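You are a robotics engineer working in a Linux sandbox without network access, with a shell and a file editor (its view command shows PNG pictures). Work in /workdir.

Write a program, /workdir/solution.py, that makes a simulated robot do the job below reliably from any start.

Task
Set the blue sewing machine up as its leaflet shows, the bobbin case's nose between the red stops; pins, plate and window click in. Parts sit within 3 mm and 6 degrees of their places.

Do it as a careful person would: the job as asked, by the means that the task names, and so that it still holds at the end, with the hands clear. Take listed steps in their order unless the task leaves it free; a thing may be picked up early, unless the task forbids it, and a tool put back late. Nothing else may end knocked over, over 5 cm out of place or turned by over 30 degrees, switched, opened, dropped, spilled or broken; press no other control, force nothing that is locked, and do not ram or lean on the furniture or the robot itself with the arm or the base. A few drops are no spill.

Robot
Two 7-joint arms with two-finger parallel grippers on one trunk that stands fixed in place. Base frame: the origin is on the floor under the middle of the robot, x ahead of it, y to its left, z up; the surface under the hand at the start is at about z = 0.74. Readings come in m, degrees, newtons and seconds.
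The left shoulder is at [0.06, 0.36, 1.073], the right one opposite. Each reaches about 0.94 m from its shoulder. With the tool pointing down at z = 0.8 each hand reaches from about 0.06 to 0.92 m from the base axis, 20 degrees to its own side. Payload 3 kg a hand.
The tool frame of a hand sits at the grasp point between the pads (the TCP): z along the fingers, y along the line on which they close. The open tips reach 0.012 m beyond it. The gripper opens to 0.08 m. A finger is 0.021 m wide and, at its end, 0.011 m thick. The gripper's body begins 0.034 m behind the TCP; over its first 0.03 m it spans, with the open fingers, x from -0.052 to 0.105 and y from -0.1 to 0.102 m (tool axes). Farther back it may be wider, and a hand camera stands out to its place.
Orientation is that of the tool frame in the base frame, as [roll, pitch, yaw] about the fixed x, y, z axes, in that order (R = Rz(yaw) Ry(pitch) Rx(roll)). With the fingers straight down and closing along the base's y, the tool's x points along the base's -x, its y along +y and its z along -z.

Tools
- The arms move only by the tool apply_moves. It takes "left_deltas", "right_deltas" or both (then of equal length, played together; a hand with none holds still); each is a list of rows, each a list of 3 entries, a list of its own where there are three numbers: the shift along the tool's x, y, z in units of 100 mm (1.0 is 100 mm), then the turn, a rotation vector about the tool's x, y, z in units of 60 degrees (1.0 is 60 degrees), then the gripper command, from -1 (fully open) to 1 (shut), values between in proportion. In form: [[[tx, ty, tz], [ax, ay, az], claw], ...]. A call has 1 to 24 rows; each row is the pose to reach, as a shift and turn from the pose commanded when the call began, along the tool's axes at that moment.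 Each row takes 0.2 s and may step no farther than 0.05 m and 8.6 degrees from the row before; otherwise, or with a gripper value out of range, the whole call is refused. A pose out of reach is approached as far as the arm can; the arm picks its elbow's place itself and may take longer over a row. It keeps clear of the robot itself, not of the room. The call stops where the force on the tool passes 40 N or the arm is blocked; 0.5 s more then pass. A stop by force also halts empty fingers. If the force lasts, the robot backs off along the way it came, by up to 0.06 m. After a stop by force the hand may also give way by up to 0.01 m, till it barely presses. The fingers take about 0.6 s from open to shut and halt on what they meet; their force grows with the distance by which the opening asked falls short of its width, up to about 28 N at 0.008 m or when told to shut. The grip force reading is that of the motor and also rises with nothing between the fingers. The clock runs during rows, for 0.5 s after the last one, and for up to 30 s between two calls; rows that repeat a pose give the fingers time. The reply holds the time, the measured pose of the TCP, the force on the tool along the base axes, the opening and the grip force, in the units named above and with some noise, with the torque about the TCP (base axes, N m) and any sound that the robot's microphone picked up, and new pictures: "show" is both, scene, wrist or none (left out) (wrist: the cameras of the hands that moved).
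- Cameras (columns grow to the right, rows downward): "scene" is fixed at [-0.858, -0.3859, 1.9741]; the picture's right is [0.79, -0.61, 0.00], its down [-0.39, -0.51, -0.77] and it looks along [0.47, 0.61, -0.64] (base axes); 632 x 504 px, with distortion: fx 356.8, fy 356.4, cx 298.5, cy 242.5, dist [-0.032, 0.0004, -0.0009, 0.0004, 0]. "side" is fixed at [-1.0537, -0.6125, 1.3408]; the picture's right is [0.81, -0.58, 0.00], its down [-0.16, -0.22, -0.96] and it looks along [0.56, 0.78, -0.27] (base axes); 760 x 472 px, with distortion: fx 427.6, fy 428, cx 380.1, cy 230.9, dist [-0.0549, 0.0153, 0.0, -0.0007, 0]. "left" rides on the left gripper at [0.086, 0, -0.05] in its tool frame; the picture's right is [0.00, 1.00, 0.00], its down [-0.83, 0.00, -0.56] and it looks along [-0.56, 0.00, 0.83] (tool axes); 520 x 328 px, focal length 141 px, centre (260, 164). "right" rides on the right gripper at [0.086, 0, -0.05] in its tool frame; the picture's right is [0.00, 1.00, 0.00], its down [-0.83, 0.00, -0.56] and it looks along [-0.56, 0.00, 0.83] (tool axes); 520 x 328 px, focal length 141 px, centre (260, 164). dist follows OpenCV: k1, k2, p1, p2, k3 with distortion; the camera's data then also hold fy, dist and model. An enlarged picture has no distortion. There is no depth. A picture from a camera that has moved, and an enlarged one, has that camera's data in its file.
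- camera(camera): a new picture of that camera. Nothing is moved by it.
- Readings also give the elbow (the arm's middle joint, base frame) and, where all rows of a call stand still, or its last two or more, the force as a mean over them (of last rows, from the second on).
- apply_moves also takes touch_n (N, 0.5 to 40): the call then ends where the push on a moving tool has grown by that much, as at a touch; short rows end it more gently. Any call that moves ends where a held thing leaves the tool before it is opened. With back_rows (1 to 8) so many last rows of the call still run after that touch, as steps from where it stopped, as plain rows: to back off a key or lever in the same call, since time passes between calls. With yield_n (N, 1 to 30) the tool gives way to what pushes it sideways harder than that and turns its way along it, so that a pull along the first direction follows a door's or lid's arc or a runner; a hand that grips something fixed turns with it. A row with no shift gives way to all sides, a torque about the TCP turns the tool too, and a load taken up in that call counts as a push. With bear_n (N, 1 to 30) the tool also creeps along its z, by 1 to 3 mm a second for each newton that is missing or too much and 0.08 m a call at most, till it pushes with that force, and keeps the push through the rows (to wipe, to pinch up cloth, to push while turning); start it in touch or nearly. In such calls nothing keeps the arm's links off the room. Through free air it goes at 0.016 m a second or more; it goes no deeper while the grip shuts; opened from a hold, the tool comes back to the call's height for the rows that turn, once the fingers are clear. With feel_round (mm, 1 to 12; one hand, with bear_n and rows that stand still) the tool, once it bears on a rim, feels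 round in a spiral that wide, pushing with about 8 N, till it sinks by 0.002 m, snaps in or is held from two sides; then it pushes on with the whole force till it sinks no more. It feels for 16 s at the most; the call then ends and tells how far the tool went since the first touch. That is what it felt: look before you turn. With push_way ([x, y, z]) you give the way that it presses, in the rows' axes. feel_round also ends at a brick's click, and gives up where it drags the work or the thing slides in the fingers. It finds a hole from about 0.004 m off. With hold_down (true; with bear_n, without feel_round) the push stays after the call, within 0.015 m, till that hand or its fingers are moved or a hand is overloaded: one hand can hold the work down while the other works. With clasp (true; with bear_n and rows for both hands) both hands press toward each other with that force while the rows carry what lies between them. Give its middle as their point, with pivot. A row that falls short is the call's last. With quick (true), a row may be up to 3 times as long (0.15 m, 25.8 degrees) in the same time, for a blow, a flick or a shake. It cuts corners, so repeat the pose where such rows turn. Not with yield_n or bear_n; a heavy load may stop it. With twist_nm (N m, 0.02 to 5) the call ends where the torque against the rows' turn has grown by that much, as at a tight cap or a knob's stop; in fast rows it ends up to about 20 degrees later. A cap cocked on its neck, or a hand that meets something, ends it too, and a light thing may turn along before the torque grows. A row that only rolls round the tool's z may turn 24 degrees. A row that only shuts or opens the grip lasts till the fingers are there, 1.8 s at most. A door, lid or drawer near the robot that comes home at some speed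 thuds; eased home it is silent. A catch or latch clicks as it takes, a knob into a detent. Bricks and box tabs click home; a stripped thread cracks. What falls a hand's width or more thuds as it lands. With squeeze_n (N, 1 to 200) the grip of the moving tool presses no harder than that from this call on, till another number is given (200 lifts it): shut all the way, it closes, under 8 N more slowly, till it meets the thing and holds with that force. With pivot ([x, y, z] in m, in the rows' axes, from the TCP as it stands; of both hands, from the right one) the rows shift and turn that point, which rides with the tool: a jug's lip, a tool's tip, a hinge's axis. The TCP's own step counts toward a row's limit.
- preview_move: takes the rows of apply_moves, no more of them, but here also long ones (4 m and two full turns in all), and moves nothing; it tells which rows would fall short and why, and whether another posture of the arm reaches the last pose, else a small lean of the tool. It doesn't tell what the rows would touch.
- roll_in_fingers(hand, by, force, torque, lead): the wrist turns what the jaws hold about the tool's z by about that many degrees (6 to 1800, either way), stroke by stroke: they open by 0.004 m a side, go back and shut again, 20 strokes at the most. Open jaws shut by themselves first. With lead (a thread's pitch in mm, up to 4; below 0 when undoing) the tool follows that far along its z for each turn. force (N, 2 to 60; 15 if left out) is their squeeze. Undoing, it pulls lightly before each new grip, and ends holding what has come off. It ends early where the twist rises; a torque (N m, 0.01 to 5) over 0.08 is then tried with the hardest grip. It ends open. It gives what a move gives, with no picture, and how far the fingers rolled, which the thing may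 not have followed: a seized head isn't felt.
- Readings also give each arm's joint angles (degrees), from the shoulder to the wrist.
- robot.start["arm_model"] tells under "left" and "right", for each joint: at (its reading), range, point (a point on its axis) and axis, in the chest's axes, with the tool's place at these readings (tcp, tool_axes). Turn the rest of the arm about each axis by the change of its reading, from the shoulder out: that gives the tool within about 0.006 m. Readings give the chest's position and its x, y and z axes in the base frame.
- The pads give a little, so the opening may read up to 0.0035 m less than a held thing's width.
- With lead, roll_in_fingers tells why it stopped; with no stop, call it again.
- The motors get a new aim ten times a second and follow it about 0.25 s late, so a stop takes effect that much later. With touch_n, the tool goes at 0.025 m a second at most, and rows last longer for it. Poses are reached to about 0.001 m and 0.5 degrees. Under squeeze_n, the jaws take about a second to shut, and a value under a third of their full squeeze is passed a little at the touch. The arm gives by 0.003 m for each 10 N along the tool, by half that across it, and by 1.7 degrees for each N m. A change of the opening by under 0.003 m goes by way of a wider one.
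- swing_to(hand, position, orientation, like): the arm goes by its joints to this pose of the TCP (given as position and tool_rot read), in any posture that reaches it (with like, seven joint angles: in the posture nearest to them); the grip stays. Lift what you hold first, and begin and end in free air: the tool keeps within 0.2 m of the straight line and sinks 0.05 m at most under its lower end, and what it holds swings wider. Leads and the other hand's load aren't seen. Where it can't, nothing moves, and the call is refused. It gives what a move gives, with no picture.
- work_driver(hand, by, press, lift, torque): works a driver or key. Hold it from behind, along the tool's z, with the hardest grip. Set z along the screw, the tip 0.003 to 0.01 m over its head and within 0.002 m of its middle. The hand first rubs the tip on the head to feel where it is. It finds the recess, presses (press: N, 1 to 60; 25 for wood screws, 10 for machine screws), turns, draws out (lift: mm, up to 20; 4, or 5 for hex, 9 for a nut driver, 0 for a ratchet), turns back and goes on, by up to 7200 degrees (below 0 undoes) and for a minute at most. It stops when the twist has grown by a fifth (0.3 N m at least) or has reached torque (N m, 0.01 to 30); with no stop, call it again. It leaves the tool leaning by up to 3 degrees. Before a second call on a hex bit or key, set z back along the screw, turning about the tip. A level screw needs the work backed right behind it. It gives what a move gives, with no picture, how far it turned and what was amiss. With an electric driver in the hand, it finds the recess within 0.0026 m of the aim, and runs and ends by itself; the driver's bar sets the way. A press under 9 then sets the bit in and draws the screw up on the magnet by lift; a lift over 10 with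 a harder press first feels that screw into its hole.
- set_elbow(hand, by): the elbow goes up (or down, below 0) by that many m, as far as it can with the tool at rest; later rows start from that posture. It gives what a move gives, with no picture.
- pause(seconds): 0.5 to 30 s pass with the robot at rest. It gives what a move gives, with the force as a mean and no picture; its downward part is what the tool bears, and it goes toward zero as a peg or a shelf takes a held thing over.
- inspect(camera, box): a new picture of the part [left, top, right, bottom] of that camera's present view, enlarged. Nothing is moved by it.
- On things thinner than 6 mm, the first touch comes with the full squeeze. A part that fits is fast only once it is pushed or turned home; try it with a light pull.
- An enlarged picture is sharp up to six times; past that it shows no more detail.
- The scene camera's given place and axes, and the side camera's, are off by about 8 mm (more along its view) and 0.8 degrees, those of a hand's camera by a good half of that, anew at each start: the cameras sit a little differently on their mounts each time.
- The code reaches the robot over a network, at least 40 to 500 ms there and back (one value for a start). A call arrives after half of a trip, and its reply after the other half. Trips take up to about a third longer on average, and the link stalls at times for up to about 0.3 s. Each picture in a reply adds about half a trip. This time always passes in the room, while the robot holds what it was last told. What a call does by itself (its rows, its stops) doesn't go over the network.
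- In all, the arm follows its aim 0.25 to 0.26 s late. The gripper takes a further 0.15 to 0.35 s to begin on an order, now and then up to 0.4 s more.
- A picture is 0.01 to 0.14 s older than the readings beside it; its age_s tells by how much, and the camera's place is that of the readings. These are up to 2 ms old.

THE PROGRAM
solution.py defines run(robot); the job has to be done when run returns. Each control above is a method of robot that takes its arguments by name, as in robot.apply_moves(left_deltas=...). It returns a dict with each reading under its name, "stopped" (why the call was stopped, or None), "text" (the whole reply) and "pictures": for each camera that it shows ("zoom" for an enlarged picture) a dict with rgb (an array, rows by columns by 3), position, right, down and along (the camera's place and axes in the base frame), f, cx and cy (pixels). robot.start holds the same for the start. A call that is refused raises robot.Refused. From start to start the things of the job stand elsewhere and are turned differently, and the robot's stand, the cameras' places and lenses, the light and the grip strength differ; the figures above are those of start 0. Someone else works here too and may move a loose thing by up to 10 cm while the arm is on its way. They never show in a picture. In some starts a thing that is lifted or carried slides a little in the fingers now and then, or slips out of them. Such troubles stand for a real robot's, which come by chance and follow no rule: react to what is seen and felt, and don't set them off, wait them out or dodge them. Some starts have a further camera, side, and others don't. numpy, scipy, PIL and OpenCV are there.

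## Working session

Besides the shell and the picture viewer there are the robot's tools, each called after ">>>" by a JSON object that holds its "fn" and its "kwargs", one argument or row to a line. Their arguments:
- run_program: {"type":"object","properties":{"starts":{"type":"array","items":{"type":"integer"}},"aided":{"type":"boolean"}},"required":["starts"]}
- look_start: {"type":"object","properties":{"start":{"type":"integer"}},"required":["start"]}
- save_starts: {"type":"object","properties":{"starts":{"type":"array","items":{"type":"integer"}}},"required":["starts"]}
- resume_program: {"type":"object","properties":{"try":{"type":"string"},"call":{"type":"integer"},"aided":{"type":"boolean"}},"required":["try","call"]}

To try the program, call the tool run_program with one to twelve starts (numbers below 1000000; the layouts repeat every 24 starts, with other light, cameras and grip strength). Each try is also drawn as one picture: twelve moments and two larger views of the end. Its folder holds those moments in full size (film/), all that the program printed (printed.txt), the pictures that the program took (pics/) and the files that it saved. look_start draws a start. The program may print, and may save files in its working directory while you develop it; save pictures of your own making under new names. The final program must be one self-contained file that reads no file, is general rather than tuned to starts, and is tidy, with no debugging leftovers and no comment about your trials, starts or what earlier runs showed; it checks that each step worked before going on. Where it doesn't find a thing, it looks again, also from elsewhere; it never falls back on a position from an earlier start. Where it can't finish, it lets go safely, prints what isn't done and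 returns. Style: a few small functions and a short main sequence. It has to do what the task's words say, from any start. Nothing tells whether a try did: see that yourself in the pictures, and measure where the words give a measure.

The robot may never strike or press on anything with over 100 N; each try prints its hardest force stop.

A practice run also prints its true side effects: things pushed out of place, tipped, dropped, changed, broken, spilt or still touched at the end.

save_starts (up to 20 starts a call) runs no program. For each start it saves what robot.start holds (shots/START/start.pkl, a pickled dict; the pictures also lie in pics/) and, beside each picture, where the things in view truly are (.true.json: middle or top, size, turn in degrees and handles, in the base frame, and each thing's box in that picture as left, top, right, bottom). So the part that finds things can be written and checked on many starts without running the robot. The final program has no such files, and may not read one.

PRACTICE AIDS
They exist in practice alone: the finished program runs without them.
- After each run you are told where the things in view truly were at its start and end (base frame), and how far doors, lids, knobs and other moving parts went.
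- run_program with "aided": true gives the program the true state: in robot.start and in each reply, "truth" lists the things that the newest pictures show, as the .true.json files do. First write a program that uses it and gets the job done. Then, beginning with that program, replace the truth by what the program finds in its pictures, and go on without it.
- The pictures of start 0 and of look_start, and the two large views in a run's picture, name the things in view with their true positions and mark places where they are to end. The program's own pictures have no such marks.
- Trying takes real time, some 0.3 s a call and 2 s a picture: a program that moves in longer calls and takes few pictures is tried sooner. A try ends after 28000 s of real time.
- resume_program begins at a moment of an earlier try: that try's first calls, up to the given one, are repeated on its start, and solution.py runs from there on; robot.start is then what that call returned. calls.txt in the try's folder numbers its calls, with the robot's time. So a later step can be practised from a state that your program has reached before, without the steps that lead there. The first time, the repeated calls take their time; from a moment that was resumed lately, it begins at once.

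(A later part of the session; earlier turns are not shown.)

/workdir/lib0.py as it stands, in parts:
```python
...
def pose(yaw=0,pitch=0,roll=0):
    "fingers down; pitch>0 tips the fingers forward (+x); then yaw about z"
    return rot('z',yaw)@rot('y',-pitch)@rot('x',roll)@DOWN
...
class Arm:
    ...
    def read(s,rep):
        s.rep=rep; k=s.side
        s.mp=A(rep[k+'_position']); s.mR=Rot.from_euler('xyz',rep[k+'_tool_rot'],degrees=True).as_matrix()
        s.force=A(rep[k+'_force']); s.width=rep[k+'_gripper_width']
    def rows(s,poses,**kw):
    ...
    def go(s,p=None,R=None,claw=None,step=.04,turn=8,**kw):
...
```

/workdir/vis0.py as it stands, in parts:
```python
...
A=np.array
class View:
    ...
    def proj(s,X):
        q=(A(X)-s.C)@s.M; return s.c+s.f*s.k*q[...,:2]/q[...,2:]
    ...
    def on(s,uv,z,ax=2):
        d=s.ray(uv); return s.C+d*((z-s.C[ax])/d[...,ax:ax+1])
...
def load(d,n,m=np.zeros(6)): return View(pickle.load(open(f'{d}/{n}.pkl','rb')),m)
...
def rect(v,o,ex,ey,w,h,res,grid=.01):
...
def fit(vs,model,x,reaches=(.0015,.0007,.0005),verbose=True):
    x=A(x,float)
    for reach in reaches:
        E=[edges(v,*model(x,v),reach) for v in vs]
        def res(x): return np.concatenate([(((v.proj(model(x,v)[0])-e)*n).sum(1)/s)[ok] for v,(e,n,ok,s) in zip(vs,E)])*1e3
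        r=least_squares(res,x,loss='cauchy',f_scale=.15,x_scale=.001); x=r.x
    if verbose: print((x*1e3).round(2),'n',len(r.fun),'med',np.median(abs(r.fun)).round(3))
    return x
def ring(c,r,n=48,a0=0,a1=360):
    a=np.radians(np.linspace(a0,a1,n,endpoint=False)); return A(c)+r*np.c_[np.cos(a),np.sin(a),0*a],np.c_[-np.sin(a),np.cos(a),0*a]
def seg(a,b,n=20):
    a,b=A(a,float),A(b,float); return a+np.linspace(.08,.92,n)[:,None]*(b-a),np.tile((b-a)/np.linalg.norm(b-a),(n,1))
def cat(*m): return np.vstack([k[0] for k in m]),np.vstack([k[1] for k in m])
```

View /workdir/v/a.png

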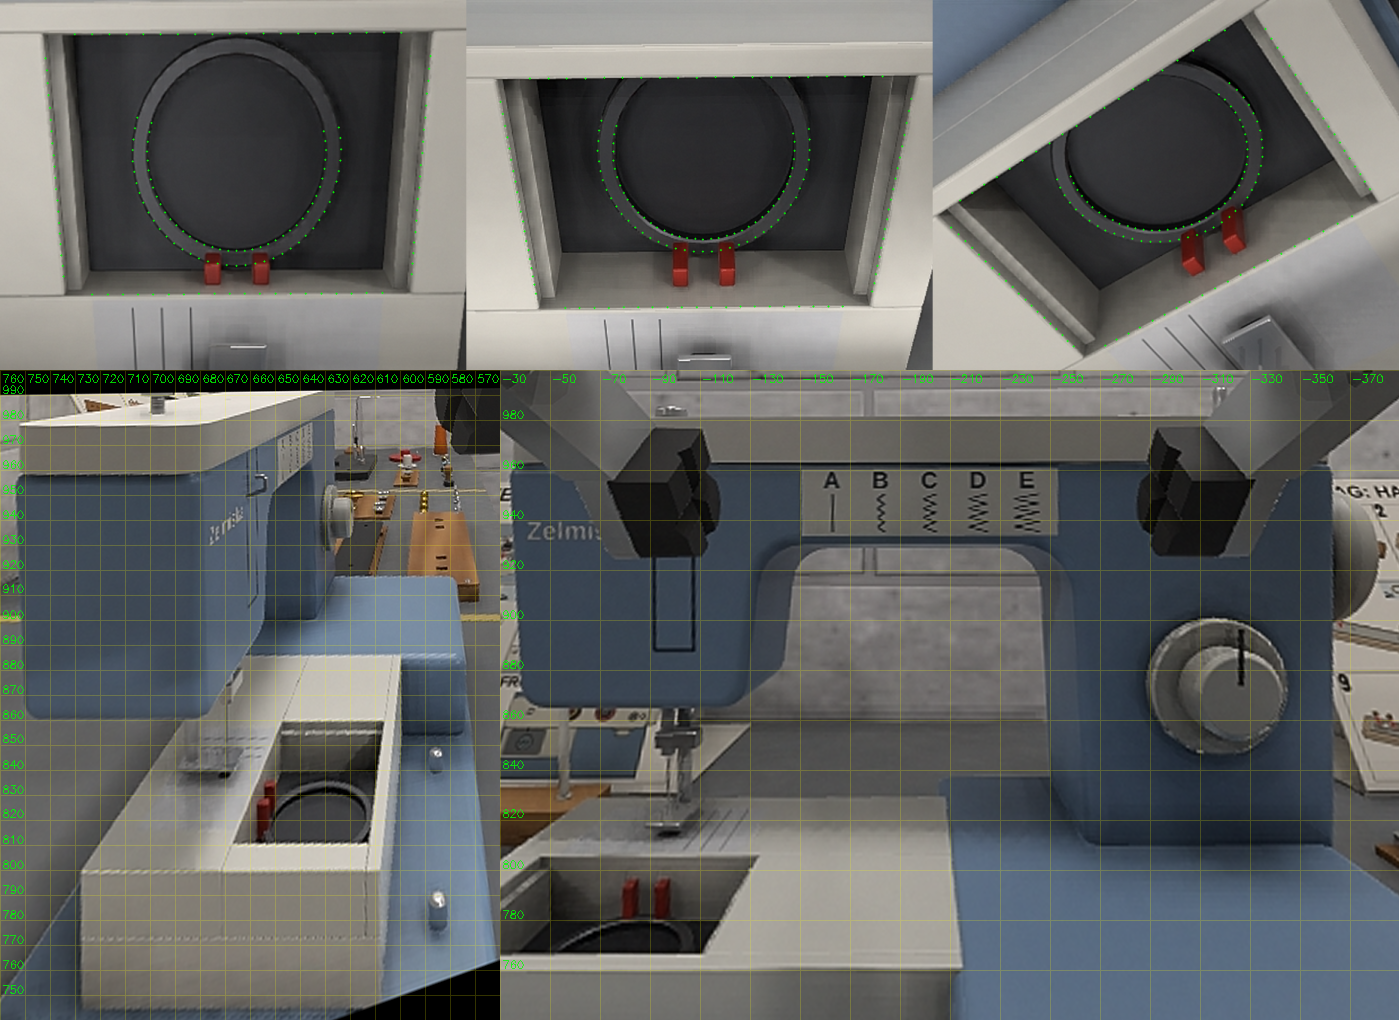

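```bash
cd /workdir
python3 - <<'E'
import json,glob,pickle,numpy as np,cv2
L={}
for s in range(24):
    seen={}
    for f in glob.glob(f'shots/{s}/pics/*.true.json'):
        for t in json.load(open(f))['things']: seen[(t['name'],tuple(t['centre']))]=t
    T=list(seen.values())
    m=[t for t in T if t['name']=='blue sewing machine']; d=[t for t in T if 'dial' in t['name']]
    M=np.array(m[0]['centre'][:2]) if m else np.array(d[0]['centre'][:2])+[-.007,.112]
    L[s]=(M,[t for t in T if 'machine' not in t['name'] and 'board' not in t['name']])
    sp=np.array([t for t in T if t['name']=='thread spool'][0]['centre'])
    print(s,M.round(3),'spool rel',((sp[:2]-M)*1e3).round(),'L',np.linalg.norm(np.r_[sp[:2],.795]-[.06,.36,1.073]).round(3),'Rh',np.linalg.norm(sp[:2]-[.06,-.36]).round(3))
pickle.dump(L,open('layouts.pkl','wb'))
W=np.full((4*300,6*330,3),255,np.uint8)
for s,(M,T) in L.items():
    o=np.array([s%6*330,s//6*300])
    px=lambda p:tuple((o+np.array([(.68-(p[1]-M[1]))*420,(.36-(p[0]-M[0]))*420])).astype(int))
    cv2.rectangle(W,px(M+[-.097,-.165]+np.array([0,.06])),px(M+[.097,.165]),(200,150,100),-1); cv2.rectangle(W,px(M+[.018,-.1]),px(M+[.086,.162]),(120,60,0),-1)
    cv2.putText(W,str(s),tuple(o+[5,25]),0,.8,(0,0,0),2)
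    for t in T:
        c=np.array(t['centre'][:2]); col={'thread spool':(0,200,230),'sewing cone':(100,160,0),'spool pin':(0,0,0),'spool felt':(0,0,220)}.get(t['name'],(130,130,130))
        if t['size'][0]>.06:
            a=np.radians(t['yaw']); e=np.array([np.cos(a),np.sin(a)]); f=np.array([-e[1],e[0]])
            cv2.fillPoly(W,[np.array([px(c+i*e*t['size'][0]/2+j*f*t['size'][1]/2) for i,j in((1,1),(1,-1),(-1,-1),(-1,1))])],(200,170,170))
        else: cv2.circle(W,px(c),int(t['size'][0]*210+.5),col,-1)
cv2.imwrite('v/a.png',cv2.resize(W,None,fx=.75,fy=.75,interpolation=cv2.INTER_AREA))
E
```

```text
0 [ 0.658 -0.2  ] spool rel [ 54. 215.] L 0.788 Rh 0.752
1 [ 0.658 -0.3  ] spool rel [173. 171.] L 0.954 Rh 0.805
2 [ 0.658 -0.2  ] spool rel [-144.  191.] L 0.648 Rh 0.574
3 [ 0.658 -0.15 ] spool rel [ 20. 220.] L 0.737 Rh 0.753
4 [ 0.658 -0.2  ] spool rel [132. 141.] L 0.886 Rh 0.79
5 [ 0.708 -0.25 ] spool rel [ -9. 237.] L 0.79 Rh 0.727
6 [ 0.758 -0.15 ] spool rel [-61. 208.] L 0.758 Rh 0.762
7 [ 0.708 -0.2  ] spool rel [ 50. 205.] L 0.831 Rh 0.788
8 [ 0.658 -0.15 ] spool rel [-24. 251.] L 0.688 Rh 0.736
9 [ 0.658 -0.2  ] spool rel [-156.  170.] L 0.652 Rh 0.552
10 [ 0.708 -0.15 ] spool rel [-141.  291.] L 0.618 Rh 0.713
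11 [ 0.658 -0.2  ] spool rel [ 75. 269.] L 0.784 Rh 0.798
12 [ 0.708 -0.2  ] spool rel [149. 105.] L 0.959 Rh 0.84
13 [ 0.658 -0.25 ] spool rel [-132.  225.] L 0.665 Rh 0.574
14 [ 0.708 -0.25 ] spool rel [140. 385.] L 0.865 Rh 0.931
15 [ 0.658 -0.3  ] spool rel [ 77. 233.] L 0.846 Rh 0.736
16 [ 0.658 -0.25 ] spool rel [161. 160.] L 0.925 Rh 0.806
17 [ 0.658 -0.3  ] spool rel [149. 170.] L 0.936 Rh 0.782
18 [ 0.658 -0.25 ] spool rel [151. 114.] L 0.94 Rh 0.782
19 [ 0.658 -0.3  ] spool rel [-126.  249.] L 0.685 Rh 0.564
20 [ 0.658 -0.2  ] spool rel [-73. 270.] L 0.661 Rh 0.679
21 [ 0.658 -0.3  ] spool rel [137. 351.] L 0.844 Rh 0.842
22 [ 0.708 -0.2  ] spool rel [-159.  187.] L 0.675 Rh 0.6
23 [ 0.758 -0.2  ] spool rel [-96. 349.] L 0.696 Rh 0.788
```

View /workdir/v/a.png

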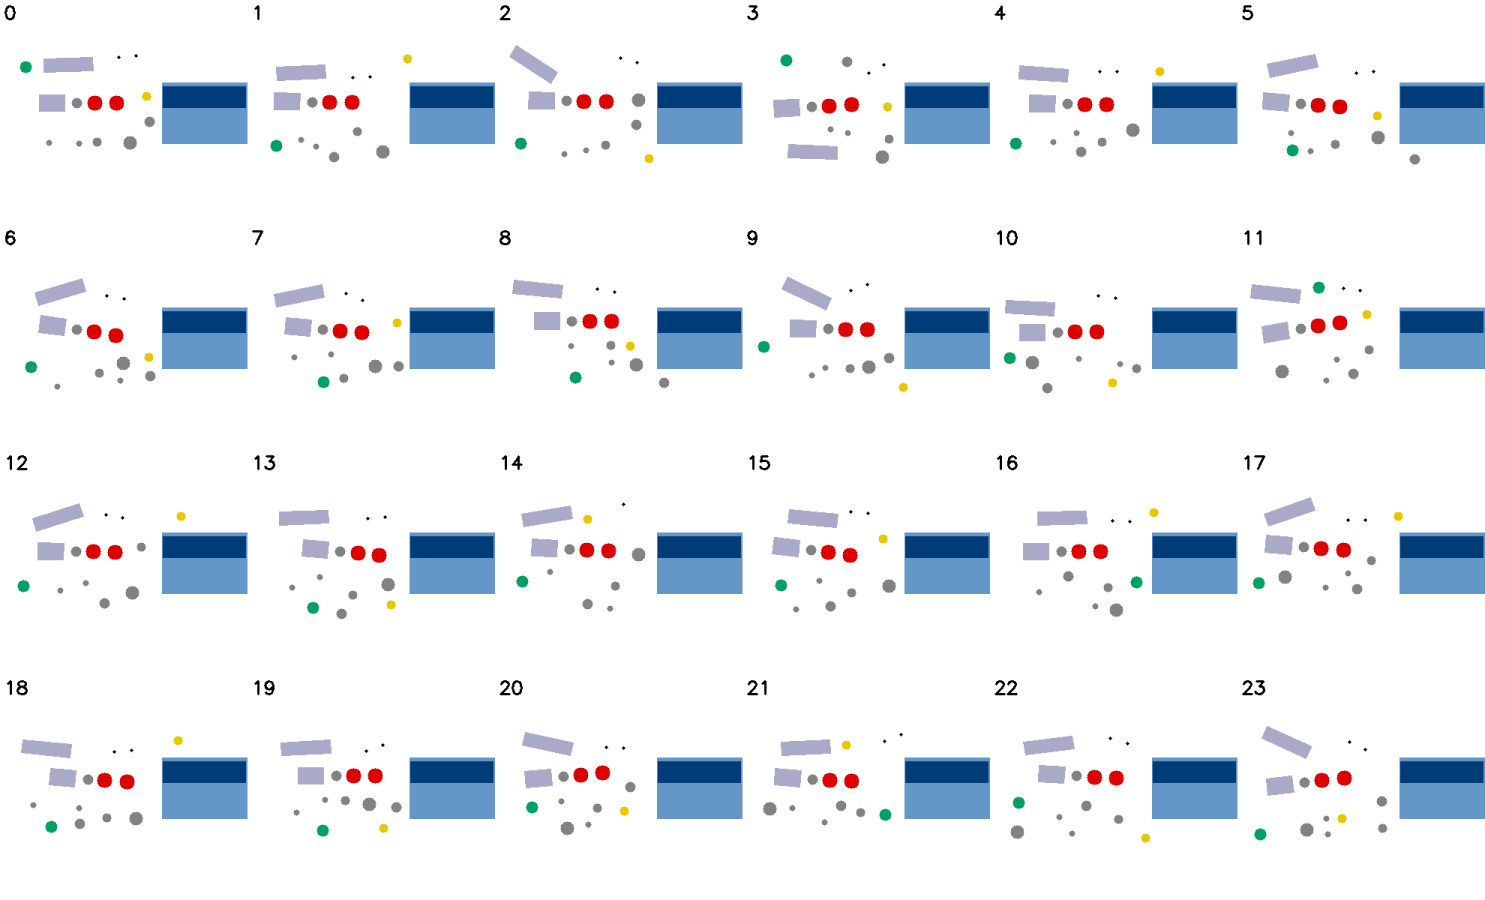

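```bash
cd /workdir; cat > m4.py <<'E'
from vis0 import *
np.set_printoptions(suppress=True,linewidth=150)
d='runs/005_start0'; mL=np.load('mL0.npy'); mR=np.load('mR0.npy')
def rings(n,c,rz,dd=d,names=None,m=mL):
    V=[load(dd,k,m) for k in (names or (n+'_top',n+'_side'))]
    print(n,end=' ')
    x=A(list(c)+[v for r,z in rz for v in (r,z)])*1e-3
    return fit(V,lambda x,v:cat(*[ring([x[0],x[1],x[3+2*i]],x[2+2*i]) for i in range(len(rz))]),x,(.0012,.0006,.0004))
rings('hook',(564,68),[(20.8,751),(15.7,751)])
rings('case',(568,176),[(15,752),(10.8,752)])
rings('wound',(561,228),[(10.2,752),(3.2,752)])
rings('bare',(564,324),[(10.2,752),(3.2,752)])
rings('holder',(630,4),[(17,742.5),(8,753),(3.3,753)])
rings('felt',(690,180),[(23,757),(4,757)])
rings('window',(690,235),[(17,755.5)])
rings('plate',(690,315),[(17.6,758),(14.3,755.5)])
rings('cone',(804,398),[(11.3,835),(7.7,835)])
rings('spool',(712,15),[(14.5,796),(3.4,796)])
ims=[]
for n,c,w,h in [('hook',(564,68),50,26),('case',(568,171),50,26),('wound',(561,228),50,26),('holder',(630,4),50,26),('window',(690,235),50,26),('felt',(690,180),50,26)]:
    z0=.76 if n not in('window','felt') else .77
    ims.append(rect(load(d,n+'_side',mL),[c[0]/1e3,c[1]/1e3+.025,z0],[0,-1,0],[0,0,-1],.05,.03,.0001,.005))
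top=np.vstack([np.hstack(ims[:3]),np.hstack(ims[3:])])
ims=[rect(load(d,'cone_side',mL),[.804,.425,.845],[0,-1,0],[0,0,-1],.05,.12,.0002,.005),rect(load(d,'pins_side',mL),[.838,.13,.85],[0,-1,0],[0,0,-1],.11,.12,.0002,.01),
     rect(load('runs/006_start0','wind7',mR),[.709,-.315,1.01],[0,-1,0],[0,0,-1],.07,.06,.0001,.005)]
bot=np.hstack([i[:600] for i in ims]); top=top[:,:1500]; W=min(top.shape[1],bot.shape[1])
cv2.imwrite('v/a.png',np.vstack([top[:,:W],bot[:,:W]]))
E
python3 m4.py
```

```text
hook [563.43  68.48  20.97 750.7   15.26 750.23] n 163 med 0.068
case [569.09 176.24  14.93 751.41  10.85 751.45] n 185 med 0.029
wound [560.47 227.96  10.2  751.61   2.92 751.44] n 186 med 0.044
bare [564.18 324.47  10.17 751.71   2.93 751.53] n 192 med 0.088
holder [629.81   4.53  17.   742.81   7.95 752.78   3.29 752.86] n 266 med 0.054
felt [689.76 180.28  22.95 756.67   3.62 756.68] n 180 med 0.035
window [689.73 235.34  16.93 755.36] n 91 med 0.066
plate [690.06 315.11  17.66 757.84  13.82 755.37] n 186 med 0.07
cone [803.39 398.08  12.52 835.38   8.3  835.46] n 178 med 0.069
spool [712.24  15.32  14.57 796.51   3.38 796.49] n 181 med 0.06
```

View /workdir/v/a.png

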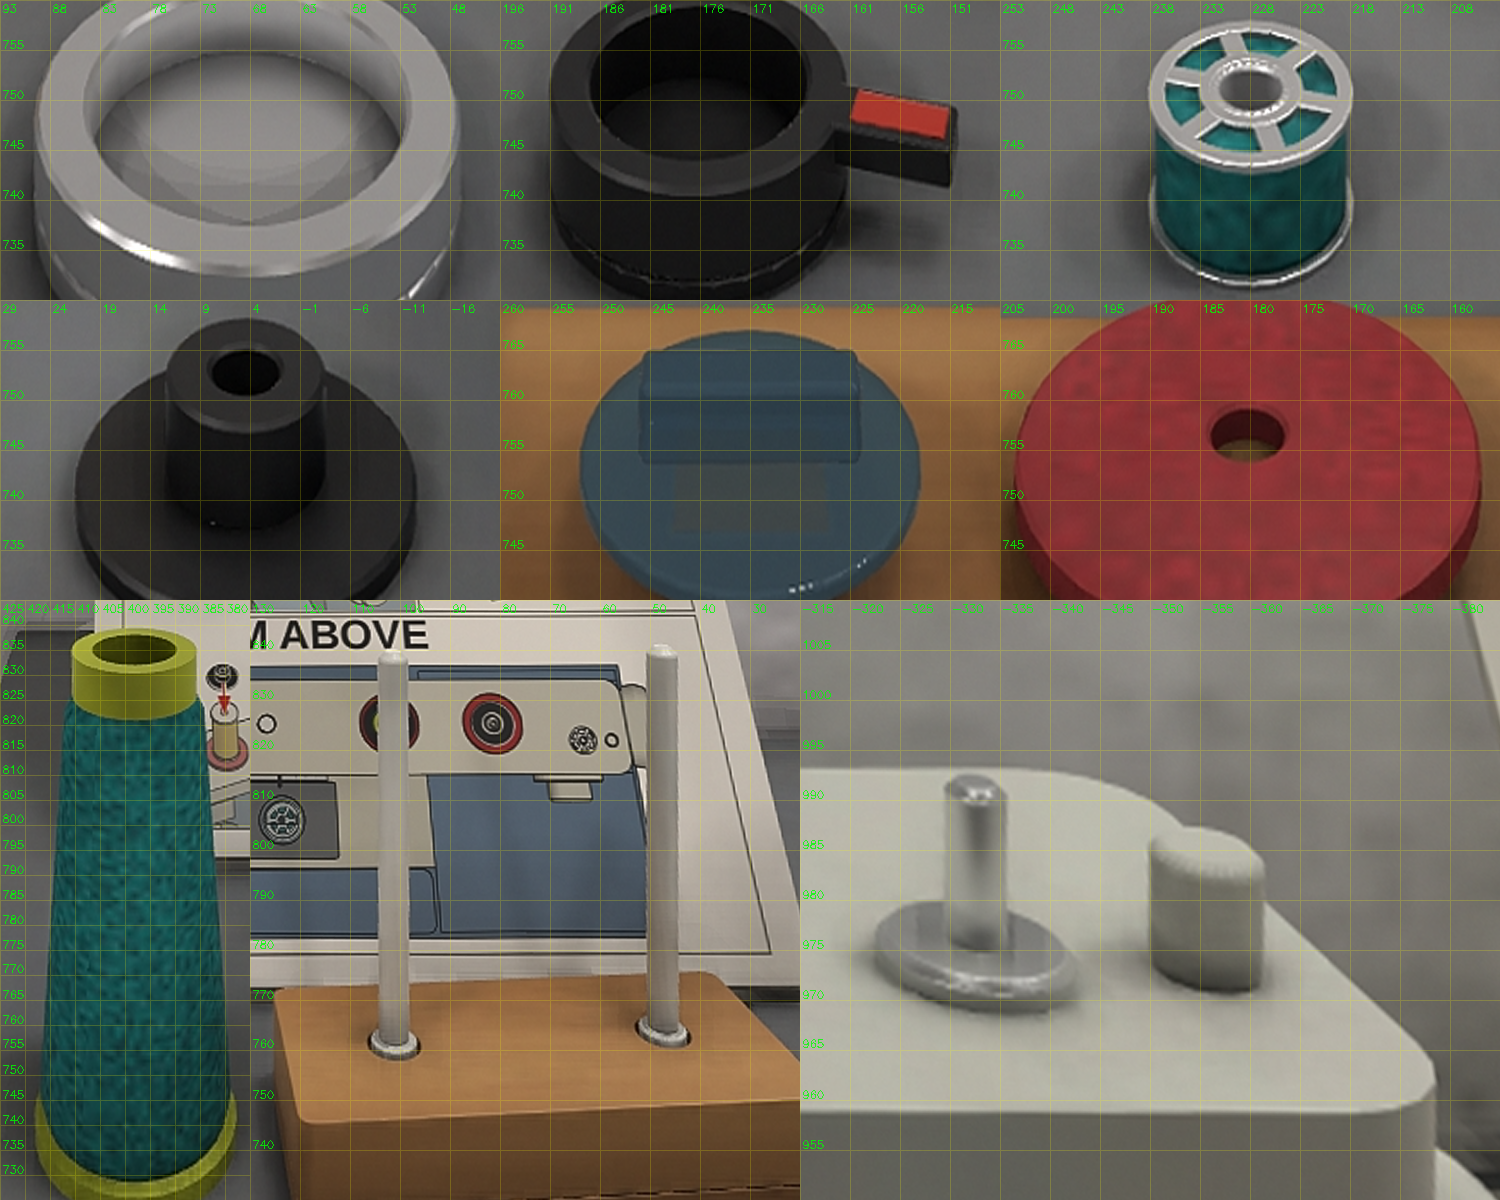

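```bash
cd /workdir; cat > m5.py <<'E'
from vis0 import *
np.set_printoptions(suppress=True,linewidth=150)
d='runs/006_start0'; mL=np.load('mL0.npy'); mR=np.load('mR0.npy')
V=[load(d,f'wind{k}',mR) for k in (1,3,4,7)]
v=V[3]; c=v.on(v.proj([.709,-.3322,.9755]),.982); print('collar guess',c); t=v.on(v.proj([.709,-.3323,.9915]),.9975);print(t)
x=fit(V,lambda x,v:ring(x[:3],x[3]),[c[0],c[1],.982,.0088],(.0015,.0008,.0005))
ims=[rect(v,[.715,-.31,z],[0,-1,0],[-1,0,0],.055,.03,.00015,.005) for z in (.982,.998) for v in V]
T=[load(d,f'top{k}',mR) for k in (0,3,7)]
xt=fit(T,lambda x,v:cat(seg([x[0],-.34,x[2]],[x[0],-.06,x[2]],60),seg([x[1],-.34,x[2]],[x[1],-.06,x[2]],60),seg([.69,x[3],x[2]],[.73,x[3],x[2]])),[.674,.745,.9795,-.036],(.003,.0015,.0008))
C=[load(d,f'rc{k}',mR) for k in range(8) if k!=6]
fit(C,lambda x,v:cat(ring(x[:3],x[3]),ring([x[4],x[5],x[2]],x[3])),[.7093,-.1796,.9795,.0049,.7093,-.2595])
B=[load(d,f'bed{i}',mL) for i in range(5)]
b=[rect(B[1],[.62,-.02,z],[0,-1,0],[-1,0,0],.22,.07,.0003) for z in (.757,.76)]
cv2.imwrite('v/a.png',np.vstack([np.hstack(ims[:4])[:,:1464],np.hstack(ims[4:])[:,:1464],np.hstack(b)[:,:1464]]))
V=[load('runs/005_start0',k,mL) for k in ('att_top','att_side')]
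def att(x,v):
    R=Rot.from_euler('z',x[3]).as_matrix(); P=lambda a,b:x[:3]+R@[a,b,0]; a,b=x[4:6]
    return cat(seg(P(a,-b*.9),P(a,b*.9),30),seg(P(-a,-b*.9),P(-a,b*.9),30),seg(P(-a*.6,b),P(a*.6,b)),seg(P(-a*.6,-b),P(a*.6,-b)))
fit(V,att,[.812,.263,.792,.035,.021,.078],(.002,.001,.0006))
V=[load('runs/005_start0',k,mL) for k in ('pins_top','pins_side')]
print(V[1].on(519-A([[641-520,547-328],[877-520,538-328],[931-520,597-328],[653-520,611-328]])-A([0,519-327]),.760))
v=load('runs/006_start0','side0',mL); print('head left face',[v.on([519-(a-1040),327-b],-.038,1).round(4) for a,b in((1203,60),(1214,172),(1305,188),(1305,60))])
E
python3 m5.py
```

```text
collar guess [ 0.69536834 -0.32687016  0.982     ]
[ 0.69466186 -0.32668871  0.9975    ]
[ 695.56 -327.01  982.3     8.42] n 134 med 0.125
[671.56 743.76 979.44 -32.78] n 403 med 0.175
[ 709.49 -179.46  979.57    4.77  709.33 -259.53] n 672 med 0.063
[811.63 262.7  791.98  45.45  21.18  77.88] n 195 med 0.029
[[0.86068766 0.12377626 0.76      ]
 [0.86734413 0.02442372 0.76      ]
 [0.82382807 0.02233286 0.76      ]
 [0.81628347 0.12155353 0.76      ]]
head left face [array([ 0.7411, -0.038 ,  0.9548]), array([ 0.7421, -0.038 ,  0.8733]), array([ 0.6704, -0.038 ,  0.8727]), array([ 0.6703, -0.038 ,  0.959 ])]
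```

View /workdir/v/a.png

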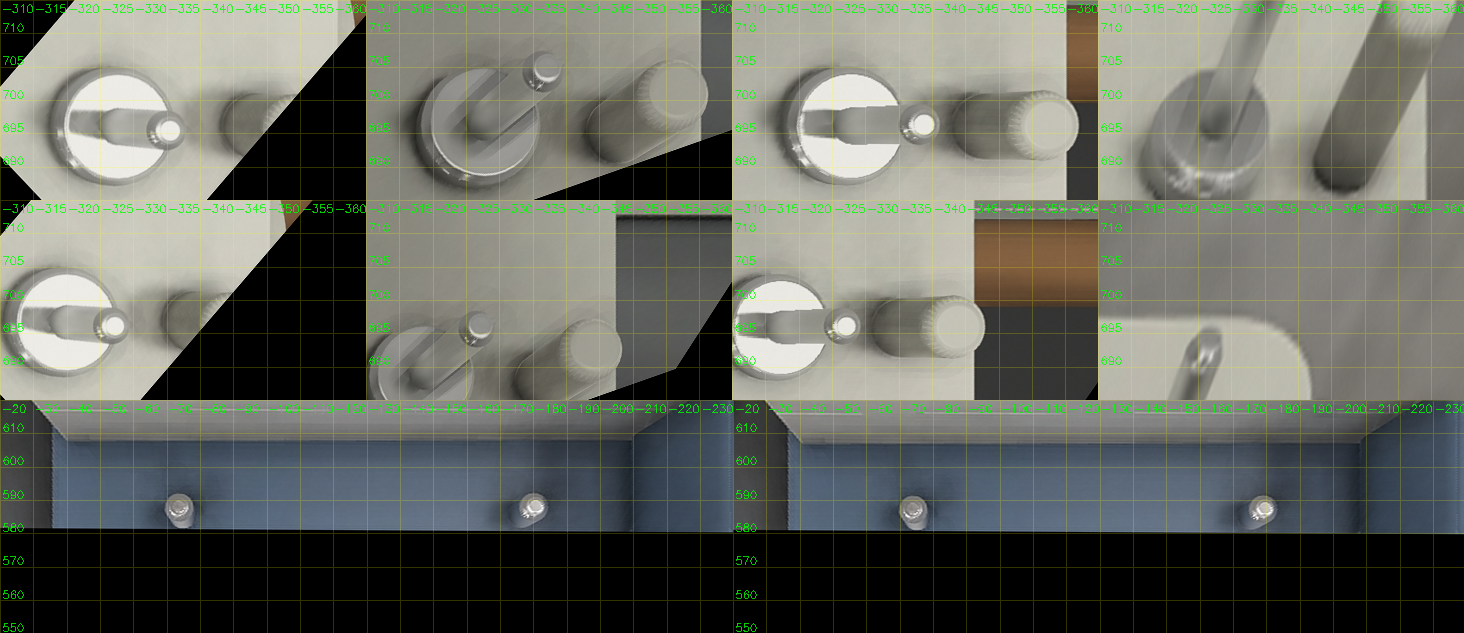

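```bash
cd /workdir
cat > e5.py <<'E'
def run(robot):
    import os; print(os.getcwd(), os.path.exists('/workdir/mL0.npy'))
    L=Arm(robot,'left')
    def goto(p,R,**kw):
        L.p,L.R=L.mp.copy(),L.mR.copy(); t=time.time(); r=L.go(p,R,**kw)
        return r
    def err(p,R): return ((L.mp-p)*1e3).round(1),Rot.from_matrix(L.mR@R.T).as_rotvec(degrees=True).round(2)
    for pitch in (0,15,27,40,-27):
        R=pose(0,pitch); p=A([.51,.27,.765])
        if pitch<0: R=pose(-90,pitch); p=A([.49,.27,.765])
        goto(p+[0,0,.04],R,claw=0); 
        for k in range(3):
            goto(p,R); print(pitch,err(p,R),L.force)
        t=time.time()
        r=goto(p-[0,0,.018],R,step=.001,touch_n=1.5); print(time.time()-t,r['clock'])
        r=robot.pause(seconds=.5); L.read(r); print('   touch',L.mp,r['left_mean force'],err(p,R)[1])
        goto(L.mp+[0,0,.04],R)
    R=pose(0,27); p=A([.51,.27,.765]); goto(p,R)
    for d in ([.0005,0,0],[0,.0005,0],[-.0003,0,0],[0,0,.0005],[0,-.001,0]):
        a=L.mp.copy(); goto(L.mp+d,L.mR); print(d,((L.mp-a)*1e3).round(1))
    goto(p,R); r=goto(p-[0,0,.018],R,step=.005,touch_n=1.5); print(r['text'])
    goto(p,R); goto(p-[0,0,.008],R); 
    down=list(map(float,L.mR.T@[0,0,-1]))
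    r=robot.apply_moves(left_deltas=[[[0,0,0],[0,0,0],0]]*10,bear_n=5,push_way=down,show='none'); print(r['text']); print({k:v for k,v in r.items() if k not in('text',) and not k.startswith(('left','right'))})
    L.read(r); goto(p+[0,0,.05],R)
E
cat lib0.py e5.py > solution.py
```

```text
(no output)
```

>>> {"fn": "run_program", "kwargs": {
  "starts": [0]
}}

```text
start 0: the program ran to its end; ended at 60 s after 49 calls; force stops 0; side effects: none; picture: runs/007_start0/film.png
truly, at the start (base frame, m): rotary hook middle [0.564, 0.068, 0.746], turned -2.0 degrees; bobbin case middle [0.568, 0.171, 0.746], turned 163.0 degrees; wound bobbin middle [0.561, 0.228, 0.746], turned -105.0 degrees; bare bobbin middle [0.564, 0.324, 0.746], turned -115.0 degrees; flat-bed attachment middle [0.812, 0.263, 0.766], turned 92.0 degrees; spool felt middle [0.69, 0.18, 0.755], turned -90.0 degrees; spool felt middle [0.69, 0.11, 0.755], turned -90.0 degrees; sewing cone middle [0.804, 0.398, 0.788], turned 13.0 degrees; thread spool middle [0.712, 0.015, 0.768], turned 77.0 degrees; spool holder middle [0.63, 0.004, 0.746], turned -112.0 degrees; hook plate middle [0.69, 0.315, 0.755], turned -90.0 degrees; bobbin window middle [0.69, 0.235, 0.758], turned -90.0 degrees; spool pin middle [0.837, 0.102, 0.793], turned -86.0 degrees; spool pin middle [0.84, 0.047, 0.793], turned -86.0 degrees; blue sewing machine stitch dial middle [0.665, -0.312, 0.875], turned to 0.0 degrees (shut 0.0, open 240.0); blue sewing machine handwheel middle [0.708, -0.374, 0.925], turned to 0.0 degrees (shut 0.0, open 360.0)
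truly, at the end (base frame, m): rotary hook middle [0.564, 0.068, 0.746], turned -2.0 degrees; bobbin case middle [0.568, 0.171, 0.746], turned 163.0 degrees; wound bobbin middle [0.561, 0.228, 0.746], turned -105.0 degrees; bare bobbin middle [0.564, 0.324, 0.746], turned -115.0 degrees; flat-bed attachment middle [0.812, 0.263, 0.766], turned 92.0 degrees; spool felt middle [0.69, 0.18, 0.755], turned -90.0 degrees; spool felt middle [0.69, 0.11, 0.755], turned -90.0 degrees; sewing cone middle [0.804, 0.398, 0.788], turned 13.0 degrees; thread spool middle [0.712, 0.015, 0.768], turned 77.0 degrees; spool holder middle [0.63, 0.004, 0.746], turned -112.0 degrees; hook plate middle [0.69, 0.315, 0.755], turned -90.0 degrees; bobbin window middle [0.69, 0.235, 0.758], turned -90.0 degrees; spool pin middle [0.837, 0.102, 0.793], turned -86.0 degrees; spool pin middle [0.84, 0.047, 0.793], turned -86.0 degrees; small parts board middle [0.69, 0.225, 0.746], turned -90.0 degrees; blue sewing machine stitch dial middle [0.665, -0.312, 0.875], turned to 0.0 degrees (shut 0.0, open 240.0)
truly, parts that move: blue sewing machine stitch dial turns from 0 (shut) to 240 (open) degrees: 0 at the start, 0 to 0 on the way, 0 at the end; blue sewing machine handwheel turns from 0 (shut) to 360 (open) degrees: 0 at the start, 0 to 0 on the way, 0 at the end
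0.49   0.2703 0.7553] F [-0.4 -1.  -0.1]
1.3621330261230469 43.8
   touch [0.49   0.2703 0.7554] [-0.14, 0.15, 0.1] [-0.3  -0.09  0.05]
[0.0005, 0, 0] [ 1.2  0.  -0.2]
[0, 0.0005, 0] [0.  0.  0.1]
[-0.0003, 0, 0] [0. 0. 0.]
[0, 0, 0.0005] [0. 0. 0.]
[0, -0.001, 0] [-0.6 -0.6 -0.2]
NOTE left stopped in row 4 (left hand): the force on the tool changed by as much as was asked; the commanded pose now lies on the row's line, as far along as the tool got | want [0.51  0.27  0.747] at [0.5097 0.2696 0.7554] F [-1.2 -0.6 -0.6]
clock: 55.1
left_position: [0.5097, 0.2696, 0.7554]
left_tool_rot: [-180.0, 27.1, -179.9]
left_force: [-1.2, -0.6, -0.6]
left_wrist_torque: [0.01, 0.02, -0.01]
left_gripper_width: 0.0397
left_grasp_force: 0.1
left_joint angles: [31.2, 34.8, -16.5, 152.1, -1.0, -31.5, 20.7]
left_elbow: [0.2805, 0.2547, 1.2873]
right_position: [0.6154, -0.1933, 1.0919]
right_tool_rot: [-180.0, 0.0, -180.0]
right_force: [0.2, 0.0, 1.1]
right_wrist_torque: [0.0, -0.02, 0.01]
right_gripper_width: 0.0802
right_grasp_force: 0.0
right_joint angles: [12.1, 4.7, 4.8, 109.6, -0.4, 65.7, 17.0]
right_elbow: [0.1664, -0.329, 1.384]
left joints allow a turn about the tool's z of: [250.0, -120.0]
chest position: [-0.0001, 0.0001, 1.073]
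chest axes: [[1.0, 0.0, 0.0001], [0.0, 1.0, 0.0], [-0.0001, 0.0, 1.0]]
stopped in row 4 (left hand): the force on the tool changed by as much as was asked; the commanded pose now lies on the row's line, as far along as the tool got
clock: 59.3
left_position: [0.5106, 0.2699, 0.7554]
left_tool_rot: [-179.9, 26.9, 179.6]
left_force: [1.7, -1.7, 4.6]
left_mean force: [0.61, -0.46, 3.97]
left_wrist_torque: [0.02, -0.04, 0.02]
left_gripper_width: 0.0402
left_grasp_force: 0.1
left_joint angles: [30.5, 34.6, -16.3, 152.0, -1.8, -31.2, 20.3]
left_elbow: [0.2838, 0.2554, 1.2905]
right_position: [0.6154, -0.1933, 1.0918]
right_tool_rot: [-180.0, 0.0, -180.0]
right_force: [-0.4, -1.4, -0.8]
right_mean force: [-0.13, 0.01, 0.09]
right_wrist_torque: [-0.01, 0.01, -0.03]
right_gripper_width: 0.0802
right_grasp_force: 0.1
right_joint angles: [12.1, 4.7, 4.8, 109.6, -0.4, 65.7, 17.0]
right_elbow: [0.1664, -0.329, 1.384]
left joints allow a turn about the tool's z of: [250.0, -120.0]
chest position: [-0.0002, 0.0001, 1.073]
chest axes: [[1.0, 0.0, 0.0001], [0.0, 1.0, 0.0], [-0.0001, 0.0, 1.0]]
{'stopped': None, 'clock': 59.3, 'chest position': [-0.0002, 0.0001, 1.073], 'chest axes': [[1.0, 0.0, 0.0001], [0.0, 1.0, 0.0], [-0.0001, 0.0, 1.0]], 'pictures': {}}
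```

```bash
cd /workdir; head -36 runs/007_start0/printed.txt | sed 's/the force on the tool changed by as much as was asked; the commanded pose now lies on the row.s line, as far along as the tool got/TOUCH/'
```

```text
/workdir/runs/007_start0 True
0 (array([1.5, 0.2, 0.4]), array([0., 0., 0.])) [ 0.4 -0.3 -0.1]
0 (array([-1. ,  0. , -0.6]), array([ 0. , -0.1,  0. ])) [-0.6 -0.6  0.3]
0 (array([-0.2,  0.8, -0.4]), array([0., 0., 0.])) [ 0.2  0.  -0.4]
NOTE left stopped in row 15 (left hand): TOUCH | want [0.51  0.27  0.747] at [0.5099 0.2689 0.7521] F [ 0.4  0.5 -1.1]
2.137995481491089 8.2
   touch [0.5099 0.2688 0.7521] [0.02, 0.33, -0.02] [0. 0. 0.]
15 (array([0.7, 0.2, 0.2]), array([ 0.29, -0.2 , -0.32])) [0.  0.  0.7]
15 (array([ 0.5, -0.2,  0.3]), array([-0.1 ,  0.1 ,  0.17])) [-1.2  0.2  0.1]
15 (array([-0.6,  0.4, -0.8]), array([-0.1 ,  0.1 ,  0.17])) [-0.1  0.7  0. ]
NOTE left stopped in row 13 (left hand): TOUCH | want [0.51  0.27  0.747] at [0.5097 0.2701 0.7546] F [ 0.2 -0.2  0.9]
2.097334861755371 16.8
   touch [0.5098 0.2701 0.7545] [0.42, -0.25, 0.12] [-0.1   0.1  -0.33]
27 (array([-0.1,  0.1,  0.3]), array([-0. ,  0. , -0.1])) [-0.4  0.   0.9]
27 (array([-0.1,  0.1,  0.1]), array([-0. ,  0.1,  0.4])) [ 0.2  0.5 -0.4]
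27 (array([-0.1,  0.1,  0.1]), array([ 0. ,  0.1, -0.1])) [ 0.6 -0.6 -0.8]
NOTE left stopped in row 12 (left hand): TOUCH | want [0.51  0.27  0.747] at [0.5104 0.2689 0.7555] F [-0.7  0.1 -1. ]
1.4244399070739746 25.0
   touch [0.5105 0.2689 0.7555] [-0.11, 0.02, -0.07] [ 0.   0.1 -0.1]
NOTE left left hand out of reach, approached as far as the arm can: row 2 (row 2: joint 6 at its end (1 is at the shoulder); short by 0.005 m and 9.0 degrees) | want [0.51  0.27  0.805] at [0.5108 0.2696 0.7996] F [-0.1  1.3 -0.1]
NOTE left left hand out of reach, approached as far as the arm can: row 1 (row 1: joint 6 at its end (1 is at the shoulder); short by 0.017 m and 4.0 degrees) | want [0.51  0.27  0.765] at [0.5107 0.2697 0.7985] F [-0.2  0.2  0.4]
40 (array([ 0.7, -0.3, 33.5]), array([-0.07,  8.6 , -0.16])) [-0.2  0.2  0.4]
NOTE left left hand out of reach, approached as far as the arm can: row 1 (row 1: joint 6 at its end (1 is at the shoulder); short by 0.016 m and 4.0 degrees) | want [0.51  0.27  0.765] at [0.512  0.2697 0.7986] F [-0.2 -1.1  0. ]
40 (array([ 2. , -0.3, 33.6]), array([0.31, 8.3 , 0.43])) [-0.2 -1.1  0. ]
NOTE left left hand out of reach, approached as far as the arm can: row 1 (row 1: joint 6 at its end (1 is at the shoulder); short by 0.017 m and 4.0 degrees) | want [0.51  0.27  0.765] at [0.5119 0.2696 0.7985] F [0.3 0.1 1.1]
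40 (array([ 1.9, -0.4, 33.5]), array([0.32, 8.3 , 0.33])) [0.3 0.1 1.1]
NOTE left left hand out of reach, approached as far as the arm can: row 5 (row 5: joint 6 at its end (1 is at the shoulder); short by 0.003 m and 1.0 degrees) | want [0.511  0.2698 0.7747] at [0.5127 0.2688 0.7966] F [ 0.6 -0.3  0.6]
NOTE left left hand out of reach, approached as far as the arm can: row 1 (row 1: joint 6 at its end (1 is at the shoulder); short by 0.022 m and 4.0 degrees) | want [0.5101 0.27   0.751 ] at [0.5136 0.2682 0.7956] F [-0.1 -1.1 -0.5]
NOTE left left hand out of reach, approached as far as the arm can: row 1 (row 1: joint 6 at its end (1 is at the shoulder); short by 0.045 m and 8.0 degrees) | want [0.51  0.27  0.747] at [0.5141 0.2688 0.7957] F [ 0.1  0.7 -0.3]
2.836066246032715 33.6
   touch [0.5141 0.269  0.7958] [-0.21, -0.06, 0.07] [0.32 8.3  0.33]
NOTE left left hand out of reach, approached as far as the arm can: row 1 (row 1: joint 6 at its end (1 is at the shoulder); short by 0.017 m and 4.0 degrees) | want [0.5141 0.269  0.8358] at [0.5144 0.2681 0.7989] F [0.1 0.1 0.6]
-27 (array([ 0.5, -0.6,  0.4]), array([ 0.1 , -0.45,  0.07])) [0.2 0.5 0.6]
-27 (array([-0.1,  0.4, -0.1]), array([0.  , 0.27, 0.04])) [-0.6 -0.5 -0.4]
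-27 (array([-0.2,  0.5, -0.1]), array([0.  , 0.27, 0.04])) [ 0.  -0.4 -0.1]
NOTE left stopped in row 11 (left hand): TOUCH | want [0.49  0.27  0.747] at [0.49   0.2703 0.7553] F [-0.4 -1.  -0.1]
```

```bash
cd /workdir; cat > e6.py <<'E'
def run(robot):
    L=Arm(robot,'left'); Rr=Arm(robot,'right'); Rr.go([.35,-.5,1.15])
    rng=np.random.default_rng(0)
    def err(p,R): return np.r_[(L.mp-p)*1e3,Rot.from_matrix(L.mR@R.T).as_rotvec(degrees=True)]
    def base(): L.p,L.R=L.mp.copy(),L.mR.copy()
    def wig(p,R,amp,n,ang,mode):
        P=[]
        for i in range(n):
            a=amp*(1-i/n)
            if mode=='alt': d=A([1,1,.7])*(-1)**i; w=A([1,1,1])*(-1)**i
            else: d=A([np.cos(i*np.pi/2),np.sin(i*np.pi/2),.5*np.cos(i*np.pi/2)]); w=A([np.sin(i*np.pi/2),np.cos(i*np.pi/2),np.sin(i*np.pi/2)])
            P.append((p+a*d,Rot.from_rotvec(w*ang*(1-i/n),degrees=True).as_matrix()@R,L.claw))
        L.rows(P+[(p,R,L.claw)])
    L.go([.55,0,.9],pose(0,27))
    for name,f in [('none',lambda p,R:L.go(p,R)),('wait',lambda p,R:L.rows([(p,R,L.claw)]*10)),('alt2',lambda p,R:wig(p,R,.002,10,.7,'alt')),('circ2',lambda p,R:wig(p,R,.002,12,.7,'c')),('circ0',lambda p,R:wig(p,R,.002,12,0,'c'))]:
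        E0,E1,E2=[],[],[]
        for k in range(6):
            p=A([.56,-.03,.86])+rng.uniform(-.03,.03,3); R=pose(rng.uniform(-10,10),27)
            base(); L.go(p,R); E0.append(err(p,R)); f(p,R); E1.append(err(p,R)); base(); f(p,R); E2.append(err(p,R))
        print(name); np.set_printoptions(precision=2,suppress=True)
        for E in (E0,E1,E2): print('   rms',np.sqrt(np.mean(A(E)**2,0)),'max',abs(A(E))[:,:3].max().round(1))
E
cat lib0.py e6.py > solution.py
```

```text
(no output)
```

>>> {"fn": "run_program", "kwargs": {
  "starts": [0]
}}

```text
start 0: the program ran to its end; ended at 184 s after 92 calls; force stops 0; side effects: none; picture: runs/008_start0/film.png
truly, at the start (base frame, m): rotary hook middle [0.564, 0.068, 0.746], turned -2.0 degrees; bobbin case middle [0.568, 0.171, 0.746], turned 163.0 degrees; wound bobbin middle [0.561, 0.228, 0.746], turned -105.0 degrees; bare bobbin middle [0.564, 0.324, 0.746], turned -115.0 degrees; flat-bed attachment middle [0.812, 0.263, 0.766], turned 92.0 degrees; spool felt middle [0.69, 0.18, 0.755], turned -90.0 degrees; spool felt middle [0.69, 0.11, 0.755], turned -90.0 degrees; sewing cone middle [0.804, 0.398, 0.788], turned 13.0 degrees; thread spool middle [0.712, 0.015, 0.768], turned 77.0 degrees; spool holder middle [0.63, 0.004, 0.746], turned -112.0 degrees; hook plate middle [0.69, 0.315, 0.755], turned -90.0 degrees; bobbin window middle [0.69, 0.235, 0.758], turned -90.0 degrees; spool pin middle [0.837, 0.102, 0.793], turned -86.0 degrees; spool pin middle [0.84, 0.047, 0.793], turned -86.0 degrees; blue sewing machine stitch dial middle [0.665, -0.312, 0.875], turned to 0.0 degrees (shut 0.0, open 240.0); blue sewing machine handwheel middle [0.708, -0.374, 0.925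], turned to 0.0 degrees (shut 0.0, open 360.0)
truly, at the end (base frame, m): rotary hook middle [0.564, 0.068, 0.746], turned -2.0 degrees; bobbin case middle [0.568, 0.171, 0.746], turned 163.0 degrees; wound bobbin middle [0.561, 0.228, 0.746], turned -105.0 degrees; bare bobbin middle [0.564, 0.324, 0.746], turned -115.0 degrees; flat-bed attachment middle [0.812, 0.263, 0.766], turned 92.0 degrees; spool felt middle [0.69, 0.18, 0.755], turned -90.0 degrees; spool felt middle [0.69, 0.11, 0.755], turned -90.0 degrees; sewing cone middle [0.804, 0.398, 0.788], turned 13.0 degrees; thread spool middle [0.712, 0.015, 0.768], turned 77.0 degrees; spool holder middle [0.63, 0.004, 0.746], turned -112.0 degrees; hook plate middle [0.69, 0.315, 0.755], turned -90.0 degrees; bobbin window middle [0.69, 0.235, 0.758], turned -90.0 degrees; spool pin middle [0.837, 0.102, 0.793], turned -86.0 degrees; spool pin middle [0.84, 0.047, 0.793], turned -86.0 degrees; blue sewing machine middle [0.658, -0.2, 0.869], turned -90.0 degrees; blue sewing machine stitch dial middle [0.665, -0.312, 0.875], turned to 0.0 degrees (shut 0.0, open 240.0)
truly, parts that move: blue sewing machine stitch dial turns from 0 (shut) to 240 (open) degrees: 0 at the start, 0 to 0 on the way, 0 at the end; blue sewing machine handwheel turns from 0 (shut) to 360 (open) degrees: 0 at the start, 0 to 0 on the way, 0 at the end
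none
   rms [0.49 0.81 0.66 0.17 0.15 0.11] max 1.3
   rms [0.53 0.66 0.52 0.14 0.13 0.17] max 1.2
   rms [0.3  0.56 0.37 0.23 0.15 0.14] max 1.0
wait
   rms [0.93 0.69 0.47 0.21 0.14 0.14] max 1.7
   rms [0.9  0.69 0.37 0.21 0.12 0.14] max 1.7
   rms [0.37 0.32 0.45 0.18 0.16 0.22] max 0.7
alt2
   rms [0.64 0.39 0.2  0.17 0.22 0.15] max 0.9
   rms [0.25 0.26 0.2  0.15 0.1  0.17] max 0.5
   rms [0.35 0.33 0.48 0.1  0.16 0.17] max 0.6
circ2
   rms [0.81 0.77 0.59 0.13 0.2  0.2 ] max 1.5
   rms [0.45 0.27 0.49 0.19 0.13 0.2 ] max 1.0
   rms [0.28 0.35 0.2  0.18 0.2  0.21] max 0.6
circ0
   rms [0.49 1.06 0.36 0.23 0.2  0.22] max 1.5
   rms [0.35 0.5  0.37 0.2  0.1  0.15] max 0.9
   rms [0.33 0.61 0.44 0.18 0.13 0.13] max 0.9
```

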